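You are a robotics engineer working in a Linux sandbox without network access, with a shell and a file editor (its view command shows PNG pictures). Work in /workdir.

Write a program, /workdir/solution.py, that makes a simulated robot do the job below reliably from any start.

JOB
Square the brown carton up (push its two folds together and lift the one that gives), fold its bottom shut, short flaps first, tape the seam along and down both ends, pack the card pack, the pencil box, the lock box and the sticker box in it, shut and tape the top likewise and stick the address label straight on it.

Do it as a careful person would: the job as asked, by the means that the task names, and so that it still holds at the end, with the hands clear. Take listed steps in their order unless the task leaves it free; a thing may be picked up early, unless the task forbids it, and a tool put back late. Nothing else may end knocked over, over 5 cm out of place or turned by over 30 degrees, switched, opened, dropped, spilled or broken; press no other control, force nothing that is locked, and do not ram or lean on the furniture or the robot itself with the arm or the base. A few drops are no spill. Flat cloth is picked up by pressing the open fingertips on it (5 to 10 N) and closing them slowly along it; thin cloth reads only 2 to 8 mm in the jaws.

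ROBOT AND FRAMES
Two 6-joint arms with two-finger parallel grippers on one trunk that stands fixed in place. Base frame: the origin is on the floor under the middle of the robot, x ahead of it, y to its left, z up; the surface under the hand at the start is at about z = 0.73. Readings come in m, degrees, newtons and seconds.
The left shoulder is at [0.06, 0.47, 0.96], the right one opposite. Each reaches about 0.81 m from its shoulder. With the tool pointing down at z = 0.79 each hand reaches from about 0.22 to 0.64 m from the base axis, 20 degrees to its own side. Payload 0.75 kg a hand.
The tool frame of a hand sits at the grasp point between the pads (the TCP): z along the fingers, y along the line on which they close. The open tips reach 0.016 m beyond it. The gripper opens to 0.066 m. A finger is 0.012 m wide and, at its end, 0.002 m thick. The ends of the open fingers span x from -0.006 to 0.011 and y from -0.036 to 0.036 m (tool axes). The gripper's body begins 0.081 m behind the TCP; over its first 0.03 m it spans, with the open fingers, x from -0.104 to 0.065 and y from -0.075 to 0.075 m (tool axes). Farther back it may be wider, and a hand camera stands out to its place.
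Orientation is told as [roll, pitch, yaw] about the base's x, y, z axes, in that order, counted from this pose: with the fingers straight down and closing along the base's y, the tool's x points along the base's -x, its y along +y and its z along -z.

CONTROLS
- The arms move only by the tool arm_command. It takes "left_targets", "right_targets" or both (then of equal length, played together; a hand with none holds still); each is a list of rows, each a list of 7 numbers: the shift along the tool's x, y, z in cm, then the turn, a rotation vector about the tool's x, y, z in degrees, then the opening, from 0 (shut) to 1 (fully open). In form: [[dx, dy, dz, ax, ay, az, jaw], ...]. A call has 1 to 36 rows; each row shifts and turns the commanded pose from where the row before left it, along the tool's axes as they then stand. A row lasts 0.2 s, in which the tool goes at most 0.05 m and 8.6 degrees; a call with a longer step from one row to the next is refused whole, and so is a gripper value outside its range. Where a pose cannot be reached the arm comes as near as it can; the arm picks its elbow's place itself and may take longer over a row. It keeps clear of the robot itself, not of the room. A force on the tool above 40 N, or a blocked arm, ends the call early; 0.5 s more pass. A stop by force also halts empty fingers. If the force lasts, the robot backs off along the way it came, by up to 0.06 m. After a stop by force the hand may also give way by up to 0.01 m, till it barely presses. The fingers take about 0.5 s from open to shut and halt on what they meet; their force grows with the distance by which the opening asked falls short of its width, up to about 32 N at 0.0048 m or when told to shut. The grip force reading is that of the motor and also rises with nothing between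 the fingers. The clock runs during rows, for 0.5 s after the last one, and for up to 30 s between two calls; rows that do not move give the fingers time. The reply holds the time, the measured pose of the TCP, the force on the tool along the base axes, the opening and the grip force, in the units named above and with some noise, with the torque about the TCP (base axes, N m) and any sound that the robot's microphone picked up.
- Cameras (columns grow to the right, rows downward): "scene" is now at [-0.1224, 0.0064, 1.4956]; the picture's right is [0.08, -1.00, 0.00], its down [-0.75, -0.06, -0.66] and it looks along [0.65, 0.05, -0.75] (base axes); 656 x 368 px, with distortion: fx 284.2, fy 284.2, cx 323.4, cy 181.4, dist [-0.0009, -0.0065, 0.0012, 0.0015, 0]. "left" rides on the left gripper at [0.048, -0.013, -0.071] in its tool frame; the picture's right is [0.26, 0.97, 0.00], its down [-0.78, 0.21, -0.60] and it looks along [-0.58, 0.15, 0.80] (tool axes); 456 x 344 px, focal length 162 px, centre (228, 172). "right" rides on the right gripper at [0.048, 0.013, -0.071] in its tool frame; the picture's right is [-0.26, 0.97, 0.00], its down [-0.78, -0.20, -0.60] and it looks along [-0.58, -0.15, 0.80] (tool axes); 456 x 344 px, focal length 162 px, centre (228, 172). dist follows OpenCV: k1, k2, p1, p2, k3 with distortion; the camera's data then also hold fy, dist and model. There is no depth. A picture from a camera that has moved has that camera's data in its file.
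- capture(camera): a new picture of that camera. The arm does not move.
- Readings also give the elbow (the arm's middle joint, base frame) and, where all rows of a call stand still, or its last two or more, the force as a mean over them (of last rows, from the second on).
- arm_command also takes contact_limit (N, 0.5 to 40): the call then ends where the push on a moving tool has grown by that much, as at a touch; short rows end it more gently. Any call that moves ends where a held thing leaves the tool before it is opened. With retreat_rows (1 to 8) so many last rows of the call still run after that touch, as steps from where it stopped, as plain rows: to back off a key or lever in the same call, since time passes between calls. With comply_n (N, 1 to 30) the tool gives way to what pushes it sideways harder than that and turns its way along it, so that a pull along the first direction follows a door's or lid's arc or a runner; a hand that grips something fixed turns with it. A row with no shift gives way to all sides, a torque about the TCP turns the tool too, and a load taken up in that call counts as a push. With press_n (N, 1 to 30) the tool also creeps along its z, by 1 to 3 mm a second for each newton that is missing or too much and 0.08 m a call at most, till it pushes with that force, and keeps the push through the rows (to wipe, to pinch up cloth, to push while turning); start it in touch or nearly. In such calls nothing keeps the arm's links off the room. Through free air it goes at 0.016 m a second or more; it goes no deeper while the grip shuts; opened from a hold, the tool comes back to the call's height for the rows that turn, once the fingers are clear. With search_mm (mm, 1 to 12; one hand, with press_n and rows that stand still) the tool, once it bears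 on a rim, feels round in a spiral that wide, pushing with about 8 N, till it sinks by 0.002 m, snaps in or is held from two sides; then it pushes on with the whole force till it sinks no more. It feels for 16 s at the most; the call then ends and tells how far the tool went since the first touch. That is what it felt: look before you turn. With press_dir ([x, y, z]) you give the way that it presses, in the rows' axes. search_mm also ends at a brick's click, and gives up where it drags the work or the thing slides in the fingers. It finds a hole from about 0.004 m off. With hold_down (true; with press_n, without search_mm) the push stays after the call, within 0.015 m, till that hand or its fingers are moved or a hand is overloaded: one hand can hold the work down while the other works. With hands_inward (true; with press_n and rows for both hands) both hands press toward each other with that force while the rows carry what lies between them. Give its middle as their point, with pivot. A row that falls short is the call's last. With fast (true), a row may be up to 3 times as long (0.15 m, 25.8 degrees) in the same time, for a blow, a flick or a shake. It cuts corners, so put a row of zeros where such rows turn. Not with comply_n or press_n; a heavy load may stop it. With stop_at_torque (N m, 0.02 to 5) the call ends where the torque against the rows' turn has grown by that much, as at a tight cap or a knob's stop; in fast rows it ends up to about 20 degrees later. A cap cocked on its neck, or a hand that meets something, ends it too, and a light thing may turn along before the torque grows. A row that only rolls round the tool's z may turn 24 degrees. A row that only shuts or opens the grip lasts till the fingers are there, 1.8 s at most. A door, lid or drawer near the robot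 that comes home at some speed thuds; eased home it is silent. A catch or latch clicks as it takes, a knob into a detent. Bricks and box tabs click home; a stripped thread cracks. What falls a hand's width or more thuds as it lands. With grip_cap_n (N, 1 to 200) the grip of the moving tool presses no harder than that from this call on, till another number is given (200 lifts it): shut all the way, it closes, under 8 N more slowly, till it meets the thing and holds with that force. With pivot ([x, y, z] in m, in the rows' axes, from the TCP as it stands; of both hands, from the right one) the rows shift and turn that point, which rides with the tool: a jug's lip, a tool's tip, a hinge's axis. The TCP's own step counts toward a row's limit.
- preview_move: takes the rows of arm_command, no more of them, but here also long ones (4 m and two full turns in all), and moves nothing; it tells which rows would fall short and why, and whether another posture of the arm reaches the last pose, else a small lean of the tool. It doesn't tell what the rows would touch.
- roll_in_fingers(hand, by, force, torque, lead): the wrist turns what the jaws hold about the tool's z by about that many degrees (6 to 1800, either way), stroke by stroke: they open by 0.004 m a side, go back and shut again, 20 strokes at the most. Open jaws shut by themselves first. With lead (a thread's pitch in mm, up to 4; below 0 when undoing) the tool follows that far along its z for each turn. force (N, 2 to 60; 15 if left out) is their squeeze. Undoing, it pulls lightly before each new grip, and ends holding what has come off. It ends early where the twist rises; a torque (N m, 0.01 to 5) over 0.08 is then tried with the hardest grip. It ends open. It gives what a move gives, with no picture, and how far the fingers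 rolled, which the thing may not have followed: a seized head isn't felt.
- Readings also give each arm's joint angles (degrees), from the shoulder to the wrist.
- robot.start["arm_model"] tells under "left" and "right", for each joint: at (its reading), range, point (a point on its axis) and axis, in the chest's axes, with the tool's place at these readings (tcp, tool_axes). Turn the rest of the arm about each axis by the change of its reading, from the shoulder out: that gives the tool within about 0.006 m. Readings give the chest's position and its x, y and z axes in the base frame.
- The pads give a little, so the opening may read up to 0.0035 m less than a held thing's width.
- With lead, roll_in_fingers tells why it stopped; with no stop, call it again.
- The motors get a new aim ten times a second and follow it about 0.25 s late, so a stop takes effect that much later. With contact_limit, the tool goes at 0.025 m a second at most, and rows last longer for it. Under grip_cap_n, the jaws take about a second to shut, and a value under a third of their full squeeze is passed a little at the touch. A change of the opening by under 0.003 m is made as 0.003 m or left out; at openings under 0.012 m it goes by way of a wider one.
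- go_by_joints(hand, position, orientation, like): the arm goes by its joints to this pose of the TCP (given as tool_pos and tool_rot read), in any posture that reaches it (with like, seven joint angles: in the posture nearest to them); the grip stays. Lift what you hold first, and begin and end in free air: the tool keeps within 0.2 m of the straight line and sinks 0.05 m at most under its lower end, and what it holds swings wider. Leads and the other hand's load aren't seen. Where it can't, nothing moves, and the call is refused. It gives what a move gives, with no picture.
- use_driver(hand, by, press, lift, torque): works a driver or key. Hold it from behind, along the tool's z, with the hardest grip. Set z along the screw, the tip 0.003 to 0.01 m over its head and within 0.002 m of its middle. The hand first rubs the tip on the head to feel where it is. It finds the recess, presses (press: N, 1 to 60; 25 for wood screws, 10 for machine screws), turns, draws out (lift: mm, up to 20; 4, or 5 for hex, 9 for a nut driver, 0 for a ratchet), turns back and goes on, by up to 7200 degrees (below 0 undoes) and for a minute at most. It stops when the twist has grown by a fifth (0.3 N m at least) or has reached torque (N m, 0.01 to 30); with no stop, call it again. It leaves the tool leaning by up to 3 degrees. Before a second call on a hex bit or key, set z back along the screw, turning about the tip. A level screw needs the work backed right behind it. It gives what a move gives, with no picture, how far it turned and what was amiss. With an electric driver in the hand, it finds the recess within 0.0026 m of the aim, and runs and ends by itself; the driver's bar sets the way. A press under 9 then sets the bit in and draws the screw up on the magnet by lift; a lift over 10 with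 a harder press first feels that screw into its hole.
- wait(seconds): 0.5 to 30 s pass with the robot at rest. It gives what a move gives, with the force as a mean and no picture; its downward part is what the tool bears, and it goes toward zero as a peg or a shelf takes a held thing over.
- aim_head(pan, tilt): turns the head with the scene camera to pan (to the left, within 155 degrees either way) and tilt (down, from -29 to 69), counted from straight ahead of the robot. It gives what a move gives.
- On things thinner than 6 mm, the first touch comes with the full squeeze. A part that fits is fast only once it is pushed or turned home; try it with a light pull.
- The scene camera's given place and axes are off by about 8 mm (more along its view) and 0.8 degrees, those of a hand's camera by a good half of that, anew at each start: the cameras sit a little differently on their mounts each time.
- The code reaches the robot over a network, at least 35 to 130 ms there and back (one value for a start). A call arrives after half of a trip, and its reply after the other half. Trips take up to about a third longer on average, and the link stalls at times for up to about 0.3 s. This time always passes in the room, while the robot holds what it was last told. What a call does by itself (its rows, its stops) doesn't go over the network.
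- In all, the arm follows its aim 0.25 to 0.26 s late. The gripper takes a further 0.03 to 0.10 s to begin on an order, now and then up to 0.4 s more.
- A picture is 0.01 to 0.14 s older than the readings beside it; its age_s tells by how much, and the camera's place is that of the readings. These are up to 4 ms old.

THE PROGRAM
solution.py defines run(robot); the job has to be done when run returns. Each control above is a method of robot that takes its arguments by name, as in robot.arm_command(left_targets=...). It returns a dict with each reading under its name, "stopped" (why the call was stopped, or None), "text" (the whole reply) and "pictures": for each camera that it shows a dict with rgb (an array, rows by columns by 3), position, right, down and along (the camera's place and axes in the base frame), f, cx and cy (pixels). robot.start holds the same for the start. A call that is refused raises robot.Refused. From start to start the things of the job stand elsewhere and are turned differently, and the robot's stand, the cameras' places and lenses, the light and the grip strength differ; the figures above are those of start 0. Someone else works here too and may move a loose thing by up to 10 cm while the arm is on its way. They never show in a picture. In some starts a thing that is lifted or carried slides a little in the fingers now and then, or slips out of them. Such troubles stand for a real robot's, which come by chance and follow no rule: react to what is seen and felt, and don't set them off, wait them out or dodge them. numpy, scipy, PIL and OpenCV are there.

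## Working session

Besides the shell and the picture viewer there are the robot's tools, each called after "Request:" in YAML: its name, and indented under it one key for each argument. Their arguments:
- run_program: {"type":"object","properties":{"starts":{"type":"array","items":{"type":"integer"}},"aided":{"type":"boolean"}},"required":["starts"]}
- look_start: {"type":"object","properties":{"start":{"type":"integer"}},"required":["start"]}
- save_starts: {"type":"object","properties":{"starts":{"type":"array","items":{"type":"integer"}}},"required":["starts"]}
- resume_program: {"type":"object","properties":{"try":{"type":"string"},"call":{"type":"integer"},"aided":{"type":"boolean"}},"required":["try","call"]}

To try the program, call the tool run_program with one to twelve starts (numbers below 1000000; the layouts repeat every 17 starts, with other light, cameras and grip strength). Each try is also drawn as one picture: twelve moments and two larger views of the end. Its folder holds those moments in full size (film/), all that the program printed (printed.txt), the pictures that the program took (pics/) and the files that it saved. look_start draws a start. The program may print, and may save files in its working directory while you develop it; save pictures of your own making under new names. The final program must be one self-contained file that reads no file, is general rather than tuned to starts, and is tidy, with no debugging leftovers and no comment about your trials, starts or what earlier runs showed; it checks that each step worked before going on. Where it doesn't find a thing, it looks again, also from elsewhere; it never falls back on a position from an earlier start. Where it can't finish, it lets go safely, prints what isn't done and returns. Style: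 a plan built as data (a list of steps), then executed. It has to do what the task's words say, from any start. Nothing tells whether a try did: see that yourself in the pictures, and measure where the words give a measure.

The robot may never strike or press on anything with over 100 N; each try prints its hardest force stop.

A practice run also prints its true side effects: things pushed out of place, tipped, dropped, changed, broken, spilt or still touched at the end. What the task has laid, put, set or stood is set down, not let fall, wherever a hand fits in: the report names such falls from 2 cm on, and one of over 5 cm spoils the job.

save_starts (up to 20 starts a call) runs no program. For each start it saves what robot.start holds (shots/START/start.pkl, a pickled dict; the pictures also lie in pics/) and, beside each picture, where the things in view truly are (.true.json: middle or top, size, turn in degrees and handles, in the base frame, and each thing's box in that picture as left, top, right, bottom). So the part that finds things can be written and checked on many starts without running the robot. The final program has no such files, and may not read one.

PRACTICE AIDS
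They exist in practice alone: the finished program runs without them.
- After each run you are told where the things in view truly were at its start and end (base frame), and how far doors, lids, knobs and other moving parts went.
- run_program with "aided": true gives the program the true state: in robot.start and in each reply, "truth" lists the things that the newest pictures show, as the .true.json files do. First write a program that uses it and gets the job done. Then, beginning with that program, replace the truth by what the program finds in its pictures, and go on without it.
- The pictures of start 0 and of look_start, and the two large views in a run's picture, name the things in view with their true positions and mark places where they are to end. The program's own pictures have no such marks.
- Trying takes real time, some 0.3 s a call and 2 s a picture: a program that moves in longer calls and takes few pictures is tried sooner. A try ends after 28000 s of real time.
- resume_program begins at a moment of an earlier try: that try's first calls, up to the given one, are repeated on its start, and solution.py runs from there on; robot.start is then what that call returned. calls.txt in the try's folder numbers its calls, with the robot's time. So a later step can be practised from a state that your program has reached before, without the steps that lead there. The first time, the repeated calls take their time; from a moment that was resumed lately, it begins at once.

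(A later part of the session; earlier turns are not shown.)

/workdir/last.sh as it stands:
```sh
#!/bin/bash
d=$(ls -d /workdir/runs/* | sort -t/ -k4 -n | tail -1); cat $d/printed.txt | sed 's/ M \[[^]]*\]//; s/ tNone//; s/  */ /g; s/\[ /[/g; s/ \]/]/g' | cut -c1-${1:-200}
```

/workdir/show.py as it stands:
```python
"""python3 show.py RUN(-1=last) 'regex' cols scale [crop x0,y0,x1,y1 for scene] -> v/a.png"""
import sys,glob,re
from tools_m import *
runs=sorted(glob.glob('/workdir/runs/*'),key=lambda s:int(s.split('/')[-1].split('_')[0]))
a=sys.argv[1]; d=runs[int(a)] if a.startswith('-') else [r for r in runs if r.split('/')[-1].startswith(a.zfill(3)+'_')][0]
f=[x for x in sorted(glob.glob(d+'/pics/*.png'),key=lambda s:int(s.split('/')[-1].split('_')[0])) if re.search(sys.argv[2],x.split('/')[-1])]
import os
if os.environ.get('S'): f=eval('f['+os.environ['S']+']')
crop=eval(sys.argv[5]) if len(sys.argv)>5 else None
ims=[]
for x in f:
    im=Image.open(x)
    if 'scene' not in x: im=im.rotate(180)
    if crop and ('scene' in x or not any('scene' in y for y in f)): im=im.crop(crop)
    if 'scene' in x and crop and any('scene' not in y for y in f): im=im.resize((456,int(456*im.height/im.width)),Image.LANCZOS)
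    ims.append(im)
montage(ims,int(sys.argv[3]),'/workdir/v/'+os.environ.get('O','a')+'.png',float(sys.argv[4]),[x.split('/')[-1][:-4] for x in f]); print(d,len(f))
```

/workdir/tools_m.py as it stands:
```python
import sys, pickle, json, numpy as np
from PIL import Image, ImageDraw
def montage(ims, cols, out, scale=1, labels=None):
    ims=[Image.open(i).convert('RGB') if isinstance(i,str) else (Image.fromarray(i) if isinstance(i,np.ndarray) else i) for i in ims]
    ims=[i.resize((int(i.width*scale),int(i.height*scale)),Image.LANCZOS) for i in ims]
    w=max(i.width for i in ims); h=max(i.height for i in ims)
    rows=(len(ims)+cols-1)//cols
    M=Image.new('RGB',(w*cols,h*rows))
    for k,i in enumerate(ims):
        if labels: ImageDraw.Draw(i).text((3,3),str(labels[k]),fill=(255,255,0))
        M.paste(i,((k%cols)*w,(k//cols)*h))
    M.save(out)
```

```bash
cd /workdir && ./last.sh | head -5;  S=2:10 python3 show.py -1 'left|right' 4 1.2 [100,100,356,290]
```

```text
heights 3.1 0.3 [-5.4 7.2 2.] [-6.4 -9.2 7.8]
(5, 25, 0, 0.001, 0.04) zl zr 0 8 -9N/2 -10N/2 -14N/2 -15N/2 -16N/15 Fl [-3.4 11.1 5.8]
heights 2.2 0.2 [-6. 6.4 2.7] [-4.9 -8.6 6.3]
(13, 25, 0, 0.001, 0.04) zl zr 1 8 -8N/5 -10N/12 Fl [-3.2 9.7 3.2]
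heights 1.4 -0.1 [-5.7 9.4 3.] [-2.1 -3.2 2.5]
/workdir/runs/018_start12 8
```

View /workdir/v/a.png

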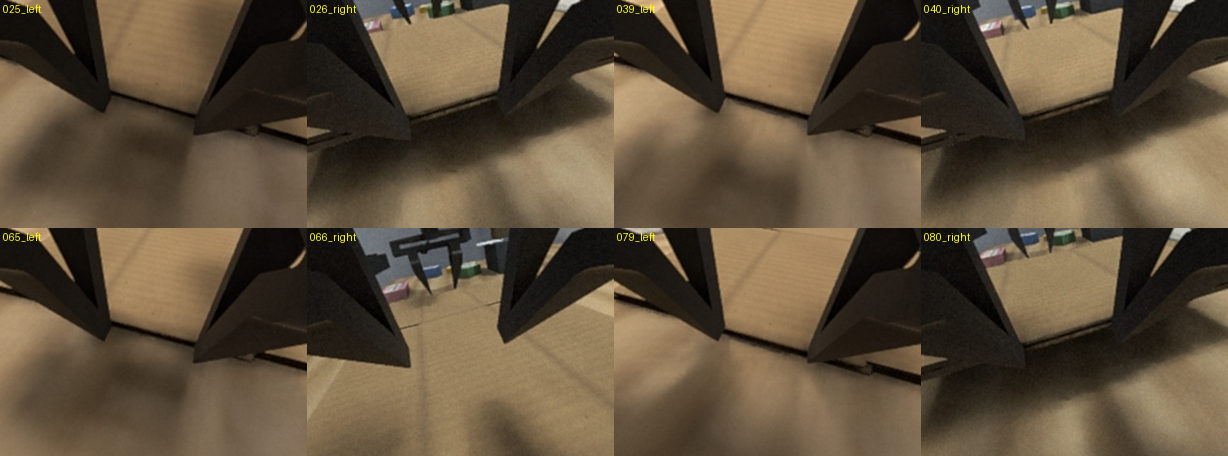

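```bash
cd /workdir; ls; ls dev; cat mk.sh rs.sh last.sh show.py
```

```text
__pycache__
dev
last.sh
mk.sh
pics
rs.sh
runs
shots
show.py
solution.py
start0
tools_m.py
v
an_cam.py
an_fric.py
an_kp.py
dump.py
e1.py
e10.py
e11.py
e12.py
e2.py
e3.py
e4.py
e5.py
e6.py
e7.py
e8.py
e9.py
fake.py
kin.py
lib0.py
lib1.py
mot.py
vis0.py
#!/bin/bash
cd /workdir; cat dev/lib1.py dev/kin.py dev/mot.py "$@" > solution.py; python3 -m py_compile solution.py
#!/bin/bash
# rs.sh RUN CALL files... : build solution.py with the Bot state of that call
cd /workdir; r=$1; c=$2; shift 2; ./mk.sh "$@"
python3 - <<PY
import pickle,base64,glob
m=pickle.load(open(glob.glob('runs/$r*')[0]+'/marks.pkl','rb'))[$c]
open('solution.py','a').write('\nINIT=%r\n'%base64.b64encode(m).decode())
PY
#!/bin/bash
d=$(ls -d /workdir/runs/* | sort -t/ -k4 -n | tail -1); cat $d/printed.txt | sed 's/ M \[[^]]*\]//; s/ tNone//; s/  */ /g; s/\[ /[/g; s/ \]/]/g' | cut -c1-${1:-200}
"""python3 show.py RUN(-1=last) 'regex' cols scale [crop x0,y0,x1,y1 for scene] -> v/a.png"""
import sys,glob,re
from tools_m import *
runs=sorted(glob.glob('/workdir/runs/*'),key=lambda s:int(s.split('/')[-1].split('_')[0]))
a=sys.argv[1]; d=runs[int(a)] if a.startswith('-') else [r for r in runs if r.split('/')[-1].startswith(a.zfill(3)+'_')][0]
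f=[x for x in sorted(glob.glob(d+'/pics/*.png'),key=lambda s:int(s.split('/')[-1].split('_')[0])) if re.search(sys.argv[2],x.split('/')[-1])]
import os
if os.environ.get('S'): f=eval('f['+os.environ['S']+']')
crop=eval(sys.argv[5]) if len(sys.argv)>5 else None
ims=[]
for x in f:
    im=Image.open(x)
    if 'scene' not in x: im=im.rotate(180)
    if crop and ('scene' in x or not any('scene' in y for y in f)): im=im.crop(crop)
    if 'scene' in x and crop and any('scene' not in y for y in f): im=im.resize((456,int(456*im.height/im.width)),Image.LANCZOS)
    ims.append(im)
montage(ims,int(sys.argv[3]),'/workdir/v/'+os.environ.get('O','a')+'.png',float(sys.argv[4]),[x.split('/')[-1][:-4] for x in f]); print(d,len(f))
```

```bash
cd /workdir; cat dev/lib1.py dev/kin.py dev/mot.py
```

```text
import numpy as np, cv2, json, pickle, time
from scipy.spatial.transform import Rotation as Rot
R0=np.diag([-1.,1.,-1.])
def rpy(r,p,y): return Rot.from_euler('xyz',[r,p,y],degrees=True).as_matrix()@R0
def torpy(R): return Rot.from_matrix(R@R0).as_euler('xyz',degrees=True)
def pose(r,h): return np.array(r[h+'_tool_pos']), rpy(*r[h+'_tool_rot'])
def seg(p0,Ra,p1,Rb,jaw,step=0.04,ang=8.0,n=None):
    rv=Rot.from_matrix(Ra.T@Rb).as_rotvec()
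    n=n or max(1,int(np.ceil(max(np.linalg.norm(p1-p0)/step,np.degrees(np.linalg.norm(rv))/ang))))
    rows=[];R=Ra
    for i in range(n):
        d=R.T@(p1-p0)/n
        rows.append([*(d*100),*(np.degrees(rv)/n),jaw]); R=R@Rot.from_rotvec(rv/n).as_matrix()
    return [[float(x) for x in r] for r in rows]
class Log:
    def __init__(s,robot):
        s.robot=robot; s.items=[('start',{},s.strip(robot.start))]; s.Refused=robot.Refused; s.start=robot.start; s.t0=time.time()
    def strip(s,r):
        r=dict(r); r['pictures']={c:{k:v for k,v in p.items() if k!='rgb'} for c,p in r.get('pictures',{}).items()}
        return r
    def __getattr__(s,n):
        def f(**k):
            r=getattr(s.robot,n)(**k); s.items.append((n,k,s.strip(r))); return r
        return f
    def save(s):
        pickle.dump(s.items,open('log.pkl','wb'))
SIDE={'left':-1.0,'right':1.0}
UPPER,FORE,HAND,BEND=0.3059,0.3,0.1997,11.31
LIM=np.array([[-175,175],[-104,70],[2,178],[-175,175],[-105,126],[-175,175]],float)
def Rx(a): a=np.radians(a);c,s=np.cos(a),np.sin(a); return np.array([[1,0,0],[0,c,-s],[0,s,c]])
def Ry(a): a=np.radians(a);c,s=np.cos(a),np.sin(a); return np.array([[c,0,s],[0,1,0],[-s,0,c]])
def Rz(a): a=np.radians(a);c,s=np.cos(a),np.sin(a); return np.array([[c,-s,0],[s,c,0],[0,0,1]])
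def shoulder(h): return np.array([0.06,-0.47*SIDE[h],0.96])
def joints(r,h): return np.delete(np.array(r[h+'_joint angles'],float),2)
def chain(h,q):
    s=SIDE[h]; W=Rz(s*q[0]); p0=shoulder(h)
    el=p0+UPPER*(W@Ry(q[1]+BEND))[:,2]; F=W@Ry(q[1]+q[2]); wr=el+FORE*F[:,2]
    G=F@Rz(s*q[3])@Ry(q[4]); R=G@Rz(s*q[5])
    axes=np.array([[0,0,s],W[:,1],W[:,1],s*F[:,2],G[:,1],s*R[:,2]])
    return wr+HAND*R[:,2],R,np.array([p0,p0,el,wr,wr,wr]),axes
def fk(h,q): return chain(h,q)[:2]
def jac(h,q):
    p,R,pts,ax=chain(h,q)
    return np.vstack([np.cross(ax,p-pts).T,ax.T])
def wrap(a): return (np.asarray(a)+180.)%360.-180.
def ik(h,p,R,near=None):
    """returns joints (or None) and margin to limits in degrees"""
    s=SIDE[h]; w=p-HAND*R[:,2]-shoulder(h); d=np.linalg.norm(w)
    c=(d*d-UPPER**2-FORE**2)/(2*UPPER*FORE)
    if c>1: return None,-(d-UPPER-FORE)*500-5
    e=np.degrees(np.arccos(c)); q1=np.degrees(np.arctan2(w[1],w[0]))
    a=np.degrees(np.arctan2(np.hypot(w[0],w[1]),w[2])-np.arctan2(FORE*np.sin(np.radians(e)),UPPER+FORE*c))
    q2,q3=a-BEND,e+BEND
    M=(Rz(q1)@Ry(q2+q3)).T@R
    q5=np.degrees(np.arccos(np.clip(M[2,2],-1,1))); q4=np.degrees(np.arctan2(M[1,2],M[0,2])); q6=np.degrees(np.arctan2(M[2,1],-M[2,0]))
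    sols=[np.array([s*q1,q2,q3,s*q4,q5,s*q6]),np.array([s*q1,q2,q3,s*wrap(q4+180),-q5,s*wrap(q6+180)])]
    if near is None: q=sols[0]
    else:
        for q in sols: q[[3,5]]=near[[3,5]]+wrap(q[[3,5]]-near[[3,5]])
        q=min(sols,key=lambda q:np.abs(q-near).sum())
    return q,min((q-LIM[:,0]).min(),(LIM[:,1]-q).min(),e-10)
np.set_printoptions(precision=3,suppress=True,linewidth=190)
X,Y,Z=np.eye(3)
def unit(v): v=np.asarray(v,float); return v/np.linalg.norm(v)
def rotv(R): return Rot.from_matrix(R).as_rotvec(degrees=True)
def rotm(v): return Rot.from_rotvec(v,degrees=True).as_matrix()
def T(p=(0,0,0),R=np.eye(3)):
    M=np.eye(4); M[:3,:3]=R; M[:3,3]=p; return M
def inv(M): return T(-M[:3,:3].T@M[:3,3],M[:3,:3].T)
def app(M,p): return np.asarray(p,float)@M[:3,:3].T+M[:3,3]
def aim(z,y):
    z=unit(z); x=unit(np.cross(y,z)); return np.array([x,np.cross(z,x),z]).T
def mix(A,B,f): return T(A[:3,3]+(B[:3,3]-A[:3,3])*f,A[:3,:3]@rotm(rotv(A[:3,:3].T@B[:3,:3])*f))
def dist(A,B): return np.linalg.norm(A[:3,3]-B[:3,3]),np.linalg.norm(rotv(A[:3,:3].T@B[:3,:3]))
def sh(M,d): return T(M[:3,3]+np.asarray(d,float),M[:3,:3])
class Unreachable(Exception): pass
class Bot:
    def __init__(s,robot):
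        s.robot=robot; s.marks={}; s.mem={}; s.r=robot.start; s.truth={}; s.note(robot.start)
        s.cmd={h:s.at(h) for h in SIDE}; s.jaw={h:min(1,s.r[h+'_finger_gap']/0.0659) for h in SIDE}; s.verbose=True; s.n=0
    def note(s,r):
        if 'truth' in r:
            s.fresh={t['name']:t for t in r['truth']}; s.truth.update(s.fresh)
    def call(s,name,**k):
        r=getattr(s.robot,name)(**k); s.note(r); s.n+=1
        if 't' in r: s.r=r
        s.mark()
        for l in r['text'].split('\n'):
            if ':' not in l and l!='taken' or 'sound' in l or 'micro' in l or 'heard' in l: print('   !',l)
        return r
    def mark(s): s.marks[s.n]=pickle.dumps({k:v for k,v in s.__dict__.items() if k in('cmd','jaw','truth','fresh','n','mem')})
    def at(s,h): return T(*pose(s.r,h))
    def q(s,h): return joints(s.r,h)
    def force(s,h): return np.array(s.r[h+'_ft_force'])
    def gap(s,h): return s.r[h+'_finger_gap']
    def pic(s,c): return s.call('capture',camera=c)['pictures'][c]
    def play(s,paths,jaws=None,check=True,tag='',**opt):
        """paths: hand -> list of poses, one per row"""
        n=max(len(p) for p in paths.values()); jaws=jaws or {}
        paths={h:list(p)+[p[-1]]*(n-len(p)) for h,p in paths.items()}
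        if check:
            for h,p in paths.items():
                q=s.q(h)
                for i,M in enumerate(p):
                    q2,m=ik(h,M[:3,3],M[:3,:3],q)
                    if m<0: raise Unreachable(f'{h} {tag} row {i}/{n} {M[:3,3]} {q2} {m:.1f}')
                    q=q2
        for a in range(0,n,36):
            args={};before=dict(s.cmd)
            for h,p in paths.items():
                rows=[];M=s.cmd[h]; J=jaws.get(h,s.jaw[h]); J=[J]*n if np.isscalar(J) else list(J)+[J[-1]]*(n-len(J))
                for N,j in zip(p[a:a+36],J[a:a+36]):
                    D=inv(M)@N; rows.append([float(v) for v in (*D[:3,3]*100,*rotv(D[:3,:3]),j)]); M=N
                args[h+'_targets']=rows; s.cmd[h]=M; s.jaw[h]=rows[-1][6]
            r=s.call('arm_command',**args,**opt)
            if r['stopped']:
                if 'as was asked' not in r['stopped']: print('   STOP',r['stopped'][:90])
                for h,p in paths.items():
                    if 'now the measured' in r['stopped']: s.cmd[h]=s.at(h); continue
                    c=[before[h]]+p[a:a+36]; c=[mix(A,B,f) for A,B in zip(c,c[1:]) for f in np.linspace(0,1,11)]
                    s.cmd[h]=min(c,key=lambda M:np.dot(dist(M,s.at(h)),(1,0.002)))
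                if 'held thing left' in r['stopped'] and not opt.get('contact_limit'):
                    k=a+int(r['stopped'].split('row ')[1].split()[0].strip(':'))-1
                    rest={h:s.dense(h,[p[k]])+p[k+1:] for h,p in paths.items()}
                    return s.play(rest,{h:j if np.isscalar(j) else j[-1] for h,j in jaws.items()},check,tag,**opt)
                break
        s.mark()
        if s.verbose:
            for h in paths:
                f=lambda v:','.join(f'{x:.0f}' for x in v)
                print(f"#{s.n} {s.r['t']:.0f}s {tag} {h[0]} at {f(s.at(h)[:3,3]*1000)} err {f((s.at(h)-s.cmd[h])[:3,3]*1000)} F {f(s.force(h))} gap {s.gap(h)*1000:.1f} q {f(s.q(h))}")
        return not r['stopped']
    def dense(s,h,way,step=0.04,turn=8.):
        out=[];M=s.cmd[h]
        for N in way:
            d,a=dist(M,N); n=max(1,int(np.ceil(max(d/step,a/turn)-1e-6))); out+=[mix(M,N,(i+1)/n) for i in range(n)]; M=N
        return out
    def move(s,h,*way,step=0.04,turn=8.,jaw=None,hold=0,**opt):
        p=s.dense(h,way,step,turn); return s.play({h:p+[p[-1]]*hold},None if jaw is None else {h:jaw},**opt)
    def move2(s,L,R,step=0.04,turn=8.,jaws=None,hold=0,**opt):
        out={'left':[],'right':[]}; A,B=s.cmd['left'],s.cmd['right']
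        for A2,B2 in zip(L,R):
            n=max(1,int(np.ceil(max(*np.divide(dist(A,A2),(step,turn)),*np.divide(dist(B,B2),(step,turn)))-1e-6)))
            out['left']+=[mix(A,A2,(i+1)/n) for i in range(n)]; out['right']+=[mix(B,B2,(i+1)/n) for i in range(n)]; A,B=A2,B2
        return s.play({h:p+[p[-1]]*hold for h,p in out.items()},jaws,**opt)
    def jpath(s,h,M,like=None,step=0.04,turn=8.):
        q0=ik(h,s.cmd[h][:3,3],s.cmd[h][:3,:3],s.q(h))[0]; q1,m=ik(h,M[:3,3],M[:3,:3],like)
        if m<0: raise Unreachable(f'{h} {M[:3,3]} {q1} {m:.1f}')
        if q0 is None: q0=s.q(h)
        n=1
        while True:
            P=[T(*fk(h,q0+(q1-q0)*i/n)) for i in range(n+1)]
            if all(d<=step and a<=turn for d,a in(dist(A,B) for A,B in zip([s.cmd[h]]+P[1:],P[1:]))) and np.abs(q1-q0).max()/n<=10: return P[1:]
            n+=1
    def swing(s,h,M,like=None,jaw=None,step=0.04,turn=8.,**opt):
        return s.play({h:s.jpath(h,M,like,step,turn)},None if jaw is None else {h:jaw},check=False,**opt)
    def grip(s,h,j,rows=3,**opt): return s.play({h:[s.cmd[h]]*rows},{h:j},check=False,**opt)
    def state(s,tag=''):
        o=[]
        for n,t in s.fresh.items():
            if 'now' in t:
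                if 'flap' in n and abs(t['now'])<1.5 or 'back wall' in n and 'brown carton left wall' in s.fresh or 'right wall' in n and 'brown carton left wall' in s.fresh: continue
                o.append(''.join(w[0] for w in n.split()[2:]).upper()+f"={t['now']:.0f}")
            elif n in('brown carton','brown carton inside') or ('tape' in n and (n!='red tape gun' or t.get('tilt'))): o.append(f"{n.split()[-1]}{t.get('centre',t.get('top'))} y{t.get('yaw')} t{t.get('tilt','')}")
        print('   TRUE',tag,' '.join(sorted(o)))
def look_from(h,eye,target,up=Z):
    """tool pose that puts the hand camera at eye, looking at target a little below the fingertips"""
    s=SIDE[h]; a=unit(np.subtract(target,eye)); r=unit(np.cross(up,a)); C=np.array([r,np.cross(a,r),a]).T
    Ct=np.array([unit([-.26*s,.97,0]),unit([-.78,-.2*s,-.6]),unit([-.58,-.15*s,.8])]).T; u,_,v=np.linalg.svd(Ct); Ct=u@v
    R=C@Rx(-14)@Ct.T
    return T(np.array(eye)-R@[.048,.013*s,-.071],R)
def run(robot):
    robot=Log(robot); b=Bot(robot); robot.bot=b
    if 'INIT' in globals():
        import base64; b.__dict__.update(pickle.loads(base64.b64decode(INIT)))
    try: body(b)
    except Exception:
        import traceback; traceback.print_exc(file=__import__('sys').stdout)
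    finally: robot.save(); pickle.dump(b.marks,open('marks.pkl','wb')); print('real',round(time.time()-robot.t0),' '*1800)
def true_gun(b,guess):
    from scipy.optimize import least_squares
    g=b.fresh['red tape gun']; d=np.subtract(g['handles'][0],g['centre'])
    def res(v):
        R=rotm(v)@guess
        return np.r_[(R@[-.0937,-.017,0]-d)*1000,wrap(np.degrees(np.arctan2(R[1,0],R[0,0]))-g['yaw'])*np.hypot(R[0,0],R[1,0])*2,(np.degrees(np.arccos(R[2,2]))-g['tilt'])*2,v*.01]
    r=least_squares(res,np.zeros(3)); return T(g['centre'],rotm(r.x)@guess)
def flat_frame(b):
    w=b.truth['brown carton left wall']; c=b.truth['brown carton inside']; R=Rz(c['yaw']+90)
    return T(np.array([*c['top'][:2],0.73])+R@[0.04,0,0],R)
def tip(p,R,off=(0,0,.016)): return T(np.asarray(p,float)-R@off,R)
def snap(b,*cams):
    for c in cams or ['scene']: b.pic(c)
    b.state()

def touch(b,h,d,limit=6,step=.003,tag='touch'):
    hit=not b.move(h,sh(b.cmd[h],d),step=step,contact_limit=limit,tag=tag)
    return hit
def carton(b):
    """frame at the front wall's middle: x to the top flaps, y to the left wall"""
    c=b.truth['brown carton inside']; R=Rz(c['yaw']+90); return T(np.array([*c['top'][:2],0.73])+R@[0.04,0,0],R)
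```

```bash
cd /workdir; cat dev/e10.py; echo ------; cat dev/e11.py; cat dev/fake.py
```

```text
def body(b):
    C=flat_frame(b); print(C[:3,3])
    b.call('aim_head',pan=-8,tilt=52)
    RL=lambda t:Rz(-90)@Ry(-t)@R0; RR=lambda t:Rz(90)@Ry(-t)@R0
    cor=(-.006,0,.016)
    L=lambda y,z,t=21: C@tip([0,y,z],RL(t),cor); R=lambda y,z,t=0: C@tip([0,y,z],RR(t),cor)
    b.play({'left':b.jpath('left',L(.125,.06)),'right':b.jpath('right',R(-.275,.06))},{'left':.7,'right':.7},tag='over')
    b.move2([L(.125,.025)],[R(-.275,.025)],step=.008,tag='down'); 
    touch(b,'left',[0,0,-.035]); touch(b,'right',[0,0,-.035])
    zl=app(inv(C)@b.at('left'),cor)[2]-.004; zr=app(inv(C)@b.at('right'),cor)[2]; print('table',zl,zr)
    b.move2([L(.105,zl)],[R(-.245,zr+.003)],step=.004,tag='in'); snap(b,'left','right','scene')
    b.move2([L(.10,zl)],[R(-.237,zr+.02)],step=.004,tag='lift'); snap(b)
    for k in range(1,4):
        if b.truth['brown carton left wall']['now']>10: break
        b.move2([L(.10-.002*k,zl)],[R(-.237+.004*k,zr+.02+.012*k)],step=.004,tag='squeeze'); snap(b)
    else: return
    def both(th,psi,tl,tr,push,up):
        u=np.array([np.cos(np.radians(psi)),np.sin(np.radians(psi))]); a=np.radians(th-psi); w=np.array([-np.cos(a),np.sin(a)])
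        H=np.array([-.105,.004]); pl=H+.21*u; pr=H+.15*w; d=unit(pl-pr)*push/2
        return L(*(pl-d+[0,zl+up]),tl),R(*(pr+d+[0,zr+up-.010]),tr)
    def go(a,c,n,tag):
        P=[both(*(np.array(a)+(np.array(c)-a)*(i+1)/n)) for i in range(n)]
        b.move2([p[0] for p in P],[p[1] for p in P],step=.008,turn=4,tag=tag); snap(b); return c
    s=(40,0,25,0,.015,0); go(s,s,1,'40')
    s=go(s,(80,0,45,0,.01,0),4,'80')
    s=go(s,(105,12,55,0,.01,.006),4,'105'); snap(b,'left','right')
    s=go(s,(135,25,70,0,.01,.008),4,'135'); snap(b,'left','right')
    s=go(s,(110,8,60,0,.01,.006),4,'110')
    s=go(s,(90,0,50,0,.0,.002),3,'90')
    s=go(s,(70,0,50,0,-.02,.002),2,'off')
    b.call('wait',seconds=5); snap(b)
------
def body(b):
    C=flat_frame(b); b.verbose=False
    b.call('aim_head',pan=-8,tilt=52)
    RL=lambda t:Rz(-90)@Ry(-t)@R0; RR=lambda t:Rz(90)@Ry(-t)@R0
    cor=(-.006,0,.016)
    L=lambda y,z,t: C@tip([0,y,z],RL(t),cor); R=lambda y,z,t: C@tip([0,y,z],RR(t),cor)
    D=lambda y,z: C@tip([0,y,z],Rz(45)@R0)
    b.swing('right',D(-.09,.05),tag='over'); b.move('right',D(-.09,.003),step=.008,tag='press'); b.move('right',D(-.06,.003),step=.008,tag='drag')
    b.move('right',D(-.06,.06),tag='up'); b.pic('scene'); C=flat_frame(b)
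    first=True
    for tl,tr,hl,hr,lift in[(5,25,0,.001,.04),(13,25,0,.001,.04),(5,33,0,.0,.04),(21,25,0,.001,.04),(5,18,0,.001,.04)]:
        if first: b.play({'left':b.jpath('left',L(.12,.05,tl)),'right':b.jpath('right',R(-.275,.05,tr))},{'left':.7,'right':.7},tag='over'); first=False
        b.move2([L(.118,.04,tl),L(.118,.022,tl)],[R(-.27,.04,tr),R(-.27,.027,tr)],step=.012,tag='down')
        touch(b,'left',[0,0,-.035]); touch(b,'right',[0,0,-.035])
        zl=app(inv(C)@b.at('left'),cor)[2]; zr=app(inv(C)@b.at('right'),cor)[2]
        b.move2([L(.095,zl+hl,tl)],[R(-.257,zr+hr,tr)],step=.005,tag='in')
        print('heights',round((app(inv(C)@b.at('left'),cor)[2]-zl)*1000,1),round((app(inv(C)@b.at('right'),cor)[2]-zr)*1000,1),b.force('left'),b.force('right'))
        b.move('right',R(-.247,zr+hr+lift*.3,tr),R(-.243+lift*.1,zr+hr+lift,tr),step=.005,tag='lift')
        o=[]
        for k in range(8):
            b.pic('scene'); th=b.fresh['brown carton left wall']['now']; F=b.force('right'); o.append(f"{F[1]:.0f}N/{th:.0f}")
            if th>8 or F[1]<-25 or k==7: break
            b.move('right',sh(b.cmd['right'],[-.001,.006,0.001]),step=.003)
        print((tl,tr,hl,hr,lift),'zl zr',round(zl*1000),round(zr*1000),' '.join(o),'Fl',b.force('left')); b.pic('left'); b.pic('right')
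        b.move('right',R(-.245,zr+.02,tr),R(-.26,zr+.004,tr),R(-.28,zr+.008,tr),step=.008)
        b.move2([L(.12,.02,tl)],[R(-.28,.025,tr)]); b.pic('scene'); C=flat_frame(b)
"""dry run of solution.py on a kinematic stand-in: python3 dev/fake.py START"""
import sys,pickle,json,copy,os
ns={}; exec(open('/workdir/solution.py').read(),ns); globals().update({k:v for k,v in ns.items() if not k.startswith('__')})
class Fake:
    class Refused(Exception): pass
    def __init__(s,n):
        s.start=pickle.load(open(f'/workdir/shots/{n}/start.pkl','rb')); tr={}
        for c in('scene','left','right'):
            for t in json.load(open(f'/workdir/shots/{n}/pics/000_{c}.true.json'))['things']: tr[t['name']]=t
        s.start['truth']=list(tr.values()); s.r=copy.copy(s.start); s.r['text']='a: 0'; s.M={h:T(*pose(s.r,h)) for h in SIDE}
    def arm_command(s,**k):
        s.r=dict(s.r)
        for h in SIDE:
            for row in k.get(h+'_targets',[]):
                assert np.linalg.norm(row[:3])<=5*(3 if k.get('fast') else 1) and np.linalg.norm(row[3:6])<=8.6*(3 if k.get('fast') else 1),row
                s.M[h]=s.M[h]@T(np.array(row[:3])/100,rotm(row[3:6])); q,m=ik(h,s.M[h][:3,3],s.M[h][:3,:3],joints(s.r,h))
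                if m<0: print('FAKE unreachable',h,q,m)
                if q is not None: s.r[h+'_joint angles']=list(np.insert(q,2,0))
                s.r[h+'_finger_gap']=round(row[6]*0.0659,4)
            s.r[h+'_tool_pos']=list(s.M[h][:3,3]); s.r[h+'_tool_rot']=list(torpy(s.M[h][:3,:3]))
        s.r['t']=round(s.r['t']+.5+.2*len(k.get('left_targets',k.get('right_targets'))),1); return s.r
    def __getattr__(s,n): return lambda **k: s.r
os.makedirs('/tmp/fake',exist_ok=True); os.chdir('/tmp/fake'); run(Fake(int(sys.argv[1])))
```

```bash
cd /workdir; cat dev/e12.py; ls runs; cat shots/0/pics/000_scene.true.json | python3 -m json.tool --compact | cut -c1-6000
```

```text
def body(b):
    C=flat_frame(b); b.verbose=False
    b.call('aim_head',pan=-8,tilt=52)
    first=True
    D=lambda y,z: C@tip([0,y,z],Rz(45)@R0)
    b.swing('right',D(-.09,.05),tag='over'); b.move('right',D(-.09,.003),step=.008,tag='press'); b.move('right',D(-.025,.003),step=.008,tag='drag')
    b.move('right',D(-.025,.06),tag='up'); b.pic('scene'); C=flat_frame(b)
    for gl,gr,t in[(.004,.014,30),(.0,.014,30),(.004,.010,30),(.004,.018,30),(.008,.014,30)]:
        cl=(0,-gl/2-.002,.016); cr=(0,gr/2+.002,.016)
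        L=lambda y,z: C@tip([0,y,z],Rx(-t)@R0,cl); R=lambda y,z: C@tip([0,y,z],Rx(t)@R0,cr)
        J={'left':gl/.066,'right':gr/.066}
        if first: b.play({'left':b.jpath('left',L(.12,.05)),'right':b.jpath('right',R(-.262,.05))},J,tag='over'); first=False
        b.move2([L(.118,.04),L(.118,.022)],[R(-.265,.04),R(-.265,.027)],step=.012,jaws=J,tag='down')
        touch(b,'left',[0,0,-.035]); touch(b,'right',[0,0,-.035])
        zl=app(inv(C)@b.at('left'),cl)[2]; zr=app(inv(C)@b.at('right'),cr)[2]
        b.move2([L(.085,zl-.001)],[R(-.263,zr-.003)],step=.005,tag='in')
        print('heights',round((app(inv(C)@b.at('left'),cl)[2]-zl)*1000,1),round((app(inv(C)@b.at('right'),cr)[2]-zr)*1000,1),b.force('left'),b.force('right'),b.gap('left'),b.gap('right')); b.pic('left'); b.pic('right')
        b.move('right',R(-.252,zr+.012),R(-.24,zr+.045),step=.005,tag='lift')
        o=[]
        for k in range(8):
            b.pic('scene'); th=b.fresh['brown carton left wall']['now']; F=b.force('right'); o.append(f"{F[1]:.0f}N/{th:.0f}")
            if th>8 or F[1]<-29 or k==7: break
            b.move('right',sh(b.cmd['right'],[0,.007,0.001]),step=.003)
        print((gl,gr,t),'zl zr',round(zl*1000),round(zr*1000),' '.join(o),'Fl',b.force('left')); b.pic('left'); b.pic('right')
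        b.move('right',R(-.245,zr+.02),R(-.265,zr+.004),R(-.275,zr+.008),step=.008)
        b.move2([L(.115,.02)],[R(-.275,.025)]); b.pic('scene'); C=flat_frame(b)
002_start7
003_start7
004_start7
005_start7
006_start12
007_start12
008_start12
009_start12
009_start3
010_start12
011_start12
012_start12
013_start12
014_start12
015_start12
016_start12
017_start12
018_start12
{"time_s":0.0,"things":[{"name":"card pack","centre":[0.397,0.423,0.742],"size":[0.092,0.056,0.024],"yaw":-14.0,"tilt":0,"foot_top_z":[0.73,0.754],"box":[190,190,222,220]},{"name":"brown carton inside","top":[0.407,0.0,0.808],"size":[0.198,0.138],"yaw":-134.0},{"name":"pencil box","centre":[0.278,0.277,0.739],"size":[0.096,0.046,0.018],"yaw":106.0,"tilt":0,"foot_top_z":[0.73,0.748],"box":[225,229,259,252]},{"name":"lock box","centre":[0.389,0.323,0.746],"size":[0.062,0.042,0.032],"yaw":-43.0,"tilt":0,"foot_top_z":[0.73,0.762],"box":[223,196,249,220]},{"name":"sticker box","centre":[0.323,0.151,0.744],"size":[0.054,0.054,0.028],"yaw":-155.0,"tilt":0,"foot_top_z":[0.73,0.758],"box":[275,217,297,241]},{"name":"address label","centre":[0.429,0.184,0.806],"size":[0.076,0.06,0.0],"yaw":-79.0,"tilt":0,"foot_top_z":[0.805,0.806],"box":[266,180,292,197]},{"name":"brown carton front bottom flap","centre":[0.375,0.031,0.732],"handles":[[0.377,0.076,0.732]],"moves":"turns","axis":[0.69,0.72,0.0],"pivot":[0.403,0.004,0.732],"now":0.0,"shut_open":[90.0,0.0],"box":[297,205,344,248]},{"name":"brown carton left bottom flap","centre":[0.399,0.05,0.738],"handles":[[0.361,0.053,0.739]],"moves":"turns","axis":[-0.69,-0.72,0.03],"pivot":[0.427,0.024,0.738],"now":0.0,"shut_open":[90.0,0.0],"box":[297,192,345,233]},{"name":"brown carton back bottom flap","centre":[0.272,-0.078,0.741],"handles":[[0.227,-0.082,0.741]],"moves":"turns","axis":[-0.69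,-0.72,0.0],"pivot":[0.3,-0.104,0.741],"now":0.0,"shut_open":[90.0,0.0],"box":[328,220,398,269]},{"name":"brown carton left wall","centre":[0.457,-0.005,0.738],"moves":"turns","axis":[-0.72,0.69,0.0],"pivot":[0.405,-0.06,0.739],"now":2.0,"shut_open":[90.0,0.0],"box":[314,180,364,218]},{"name":"brown carton back wall","centre":[0.333,-0.136,0.741],"moves":"turns","axis":[-0.72,0.69,0.0],"pivot":[0.26,-0.212,0.739],"now":178.0,"shut_open":[90.0,0.0],"box":[344,203,418,267]},{"name":"brown carton left top flap","centre":[0.515,-0.06,0.738],"handles":[[0.536,-0.081,0.738]],"moves":"turns","axis":[0.69,0.72,-0.03],"pivot":[0.487,-0.034,0.738],"now":0.0,"shut_open":[90.0,0.0],"box":[333,169,379,203]},{"name":"brown carton front top flap","centre":[0.497,-0.085,0.732],"handles":[[0.518,-0.105,0.732]],"moves":"turns","axis":[-0.69,-0.72,0.0],"pivot":[0.469,-0.058,0.732],"now":0.0,"shut_open":[90.0,0.0],"box":[350,171,379,203]},{"name":"brown carton back top flap","centre":[0.393,-0.193,0.741],"handles":[[0.415,-0.214,0.741]],"moves":"turns","axis":[0.69,0.72,0.0],"pivot":[0.366,-0.167,0.741],"now":0.0,"shut_open":[90.0,0.0],"box":[365,191,433,245]},{"name":"label feeder","centre":[0.481,0.194,0.767],"size":[0.12,0.118,0.075],"yaw":-79.0,"tilt":0,"foot_top_z":[0.73,0.805],"box":[260,162,299,203]},{"name":"carton leaflet","centre":[0.728,-0.15,0.863],"size":[0.42,0.193,0.265],"yaw":-93.0,"tilt":0,"foot_top_z":[0.73,0.995],"box":[323,73,453,169]}]}
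```

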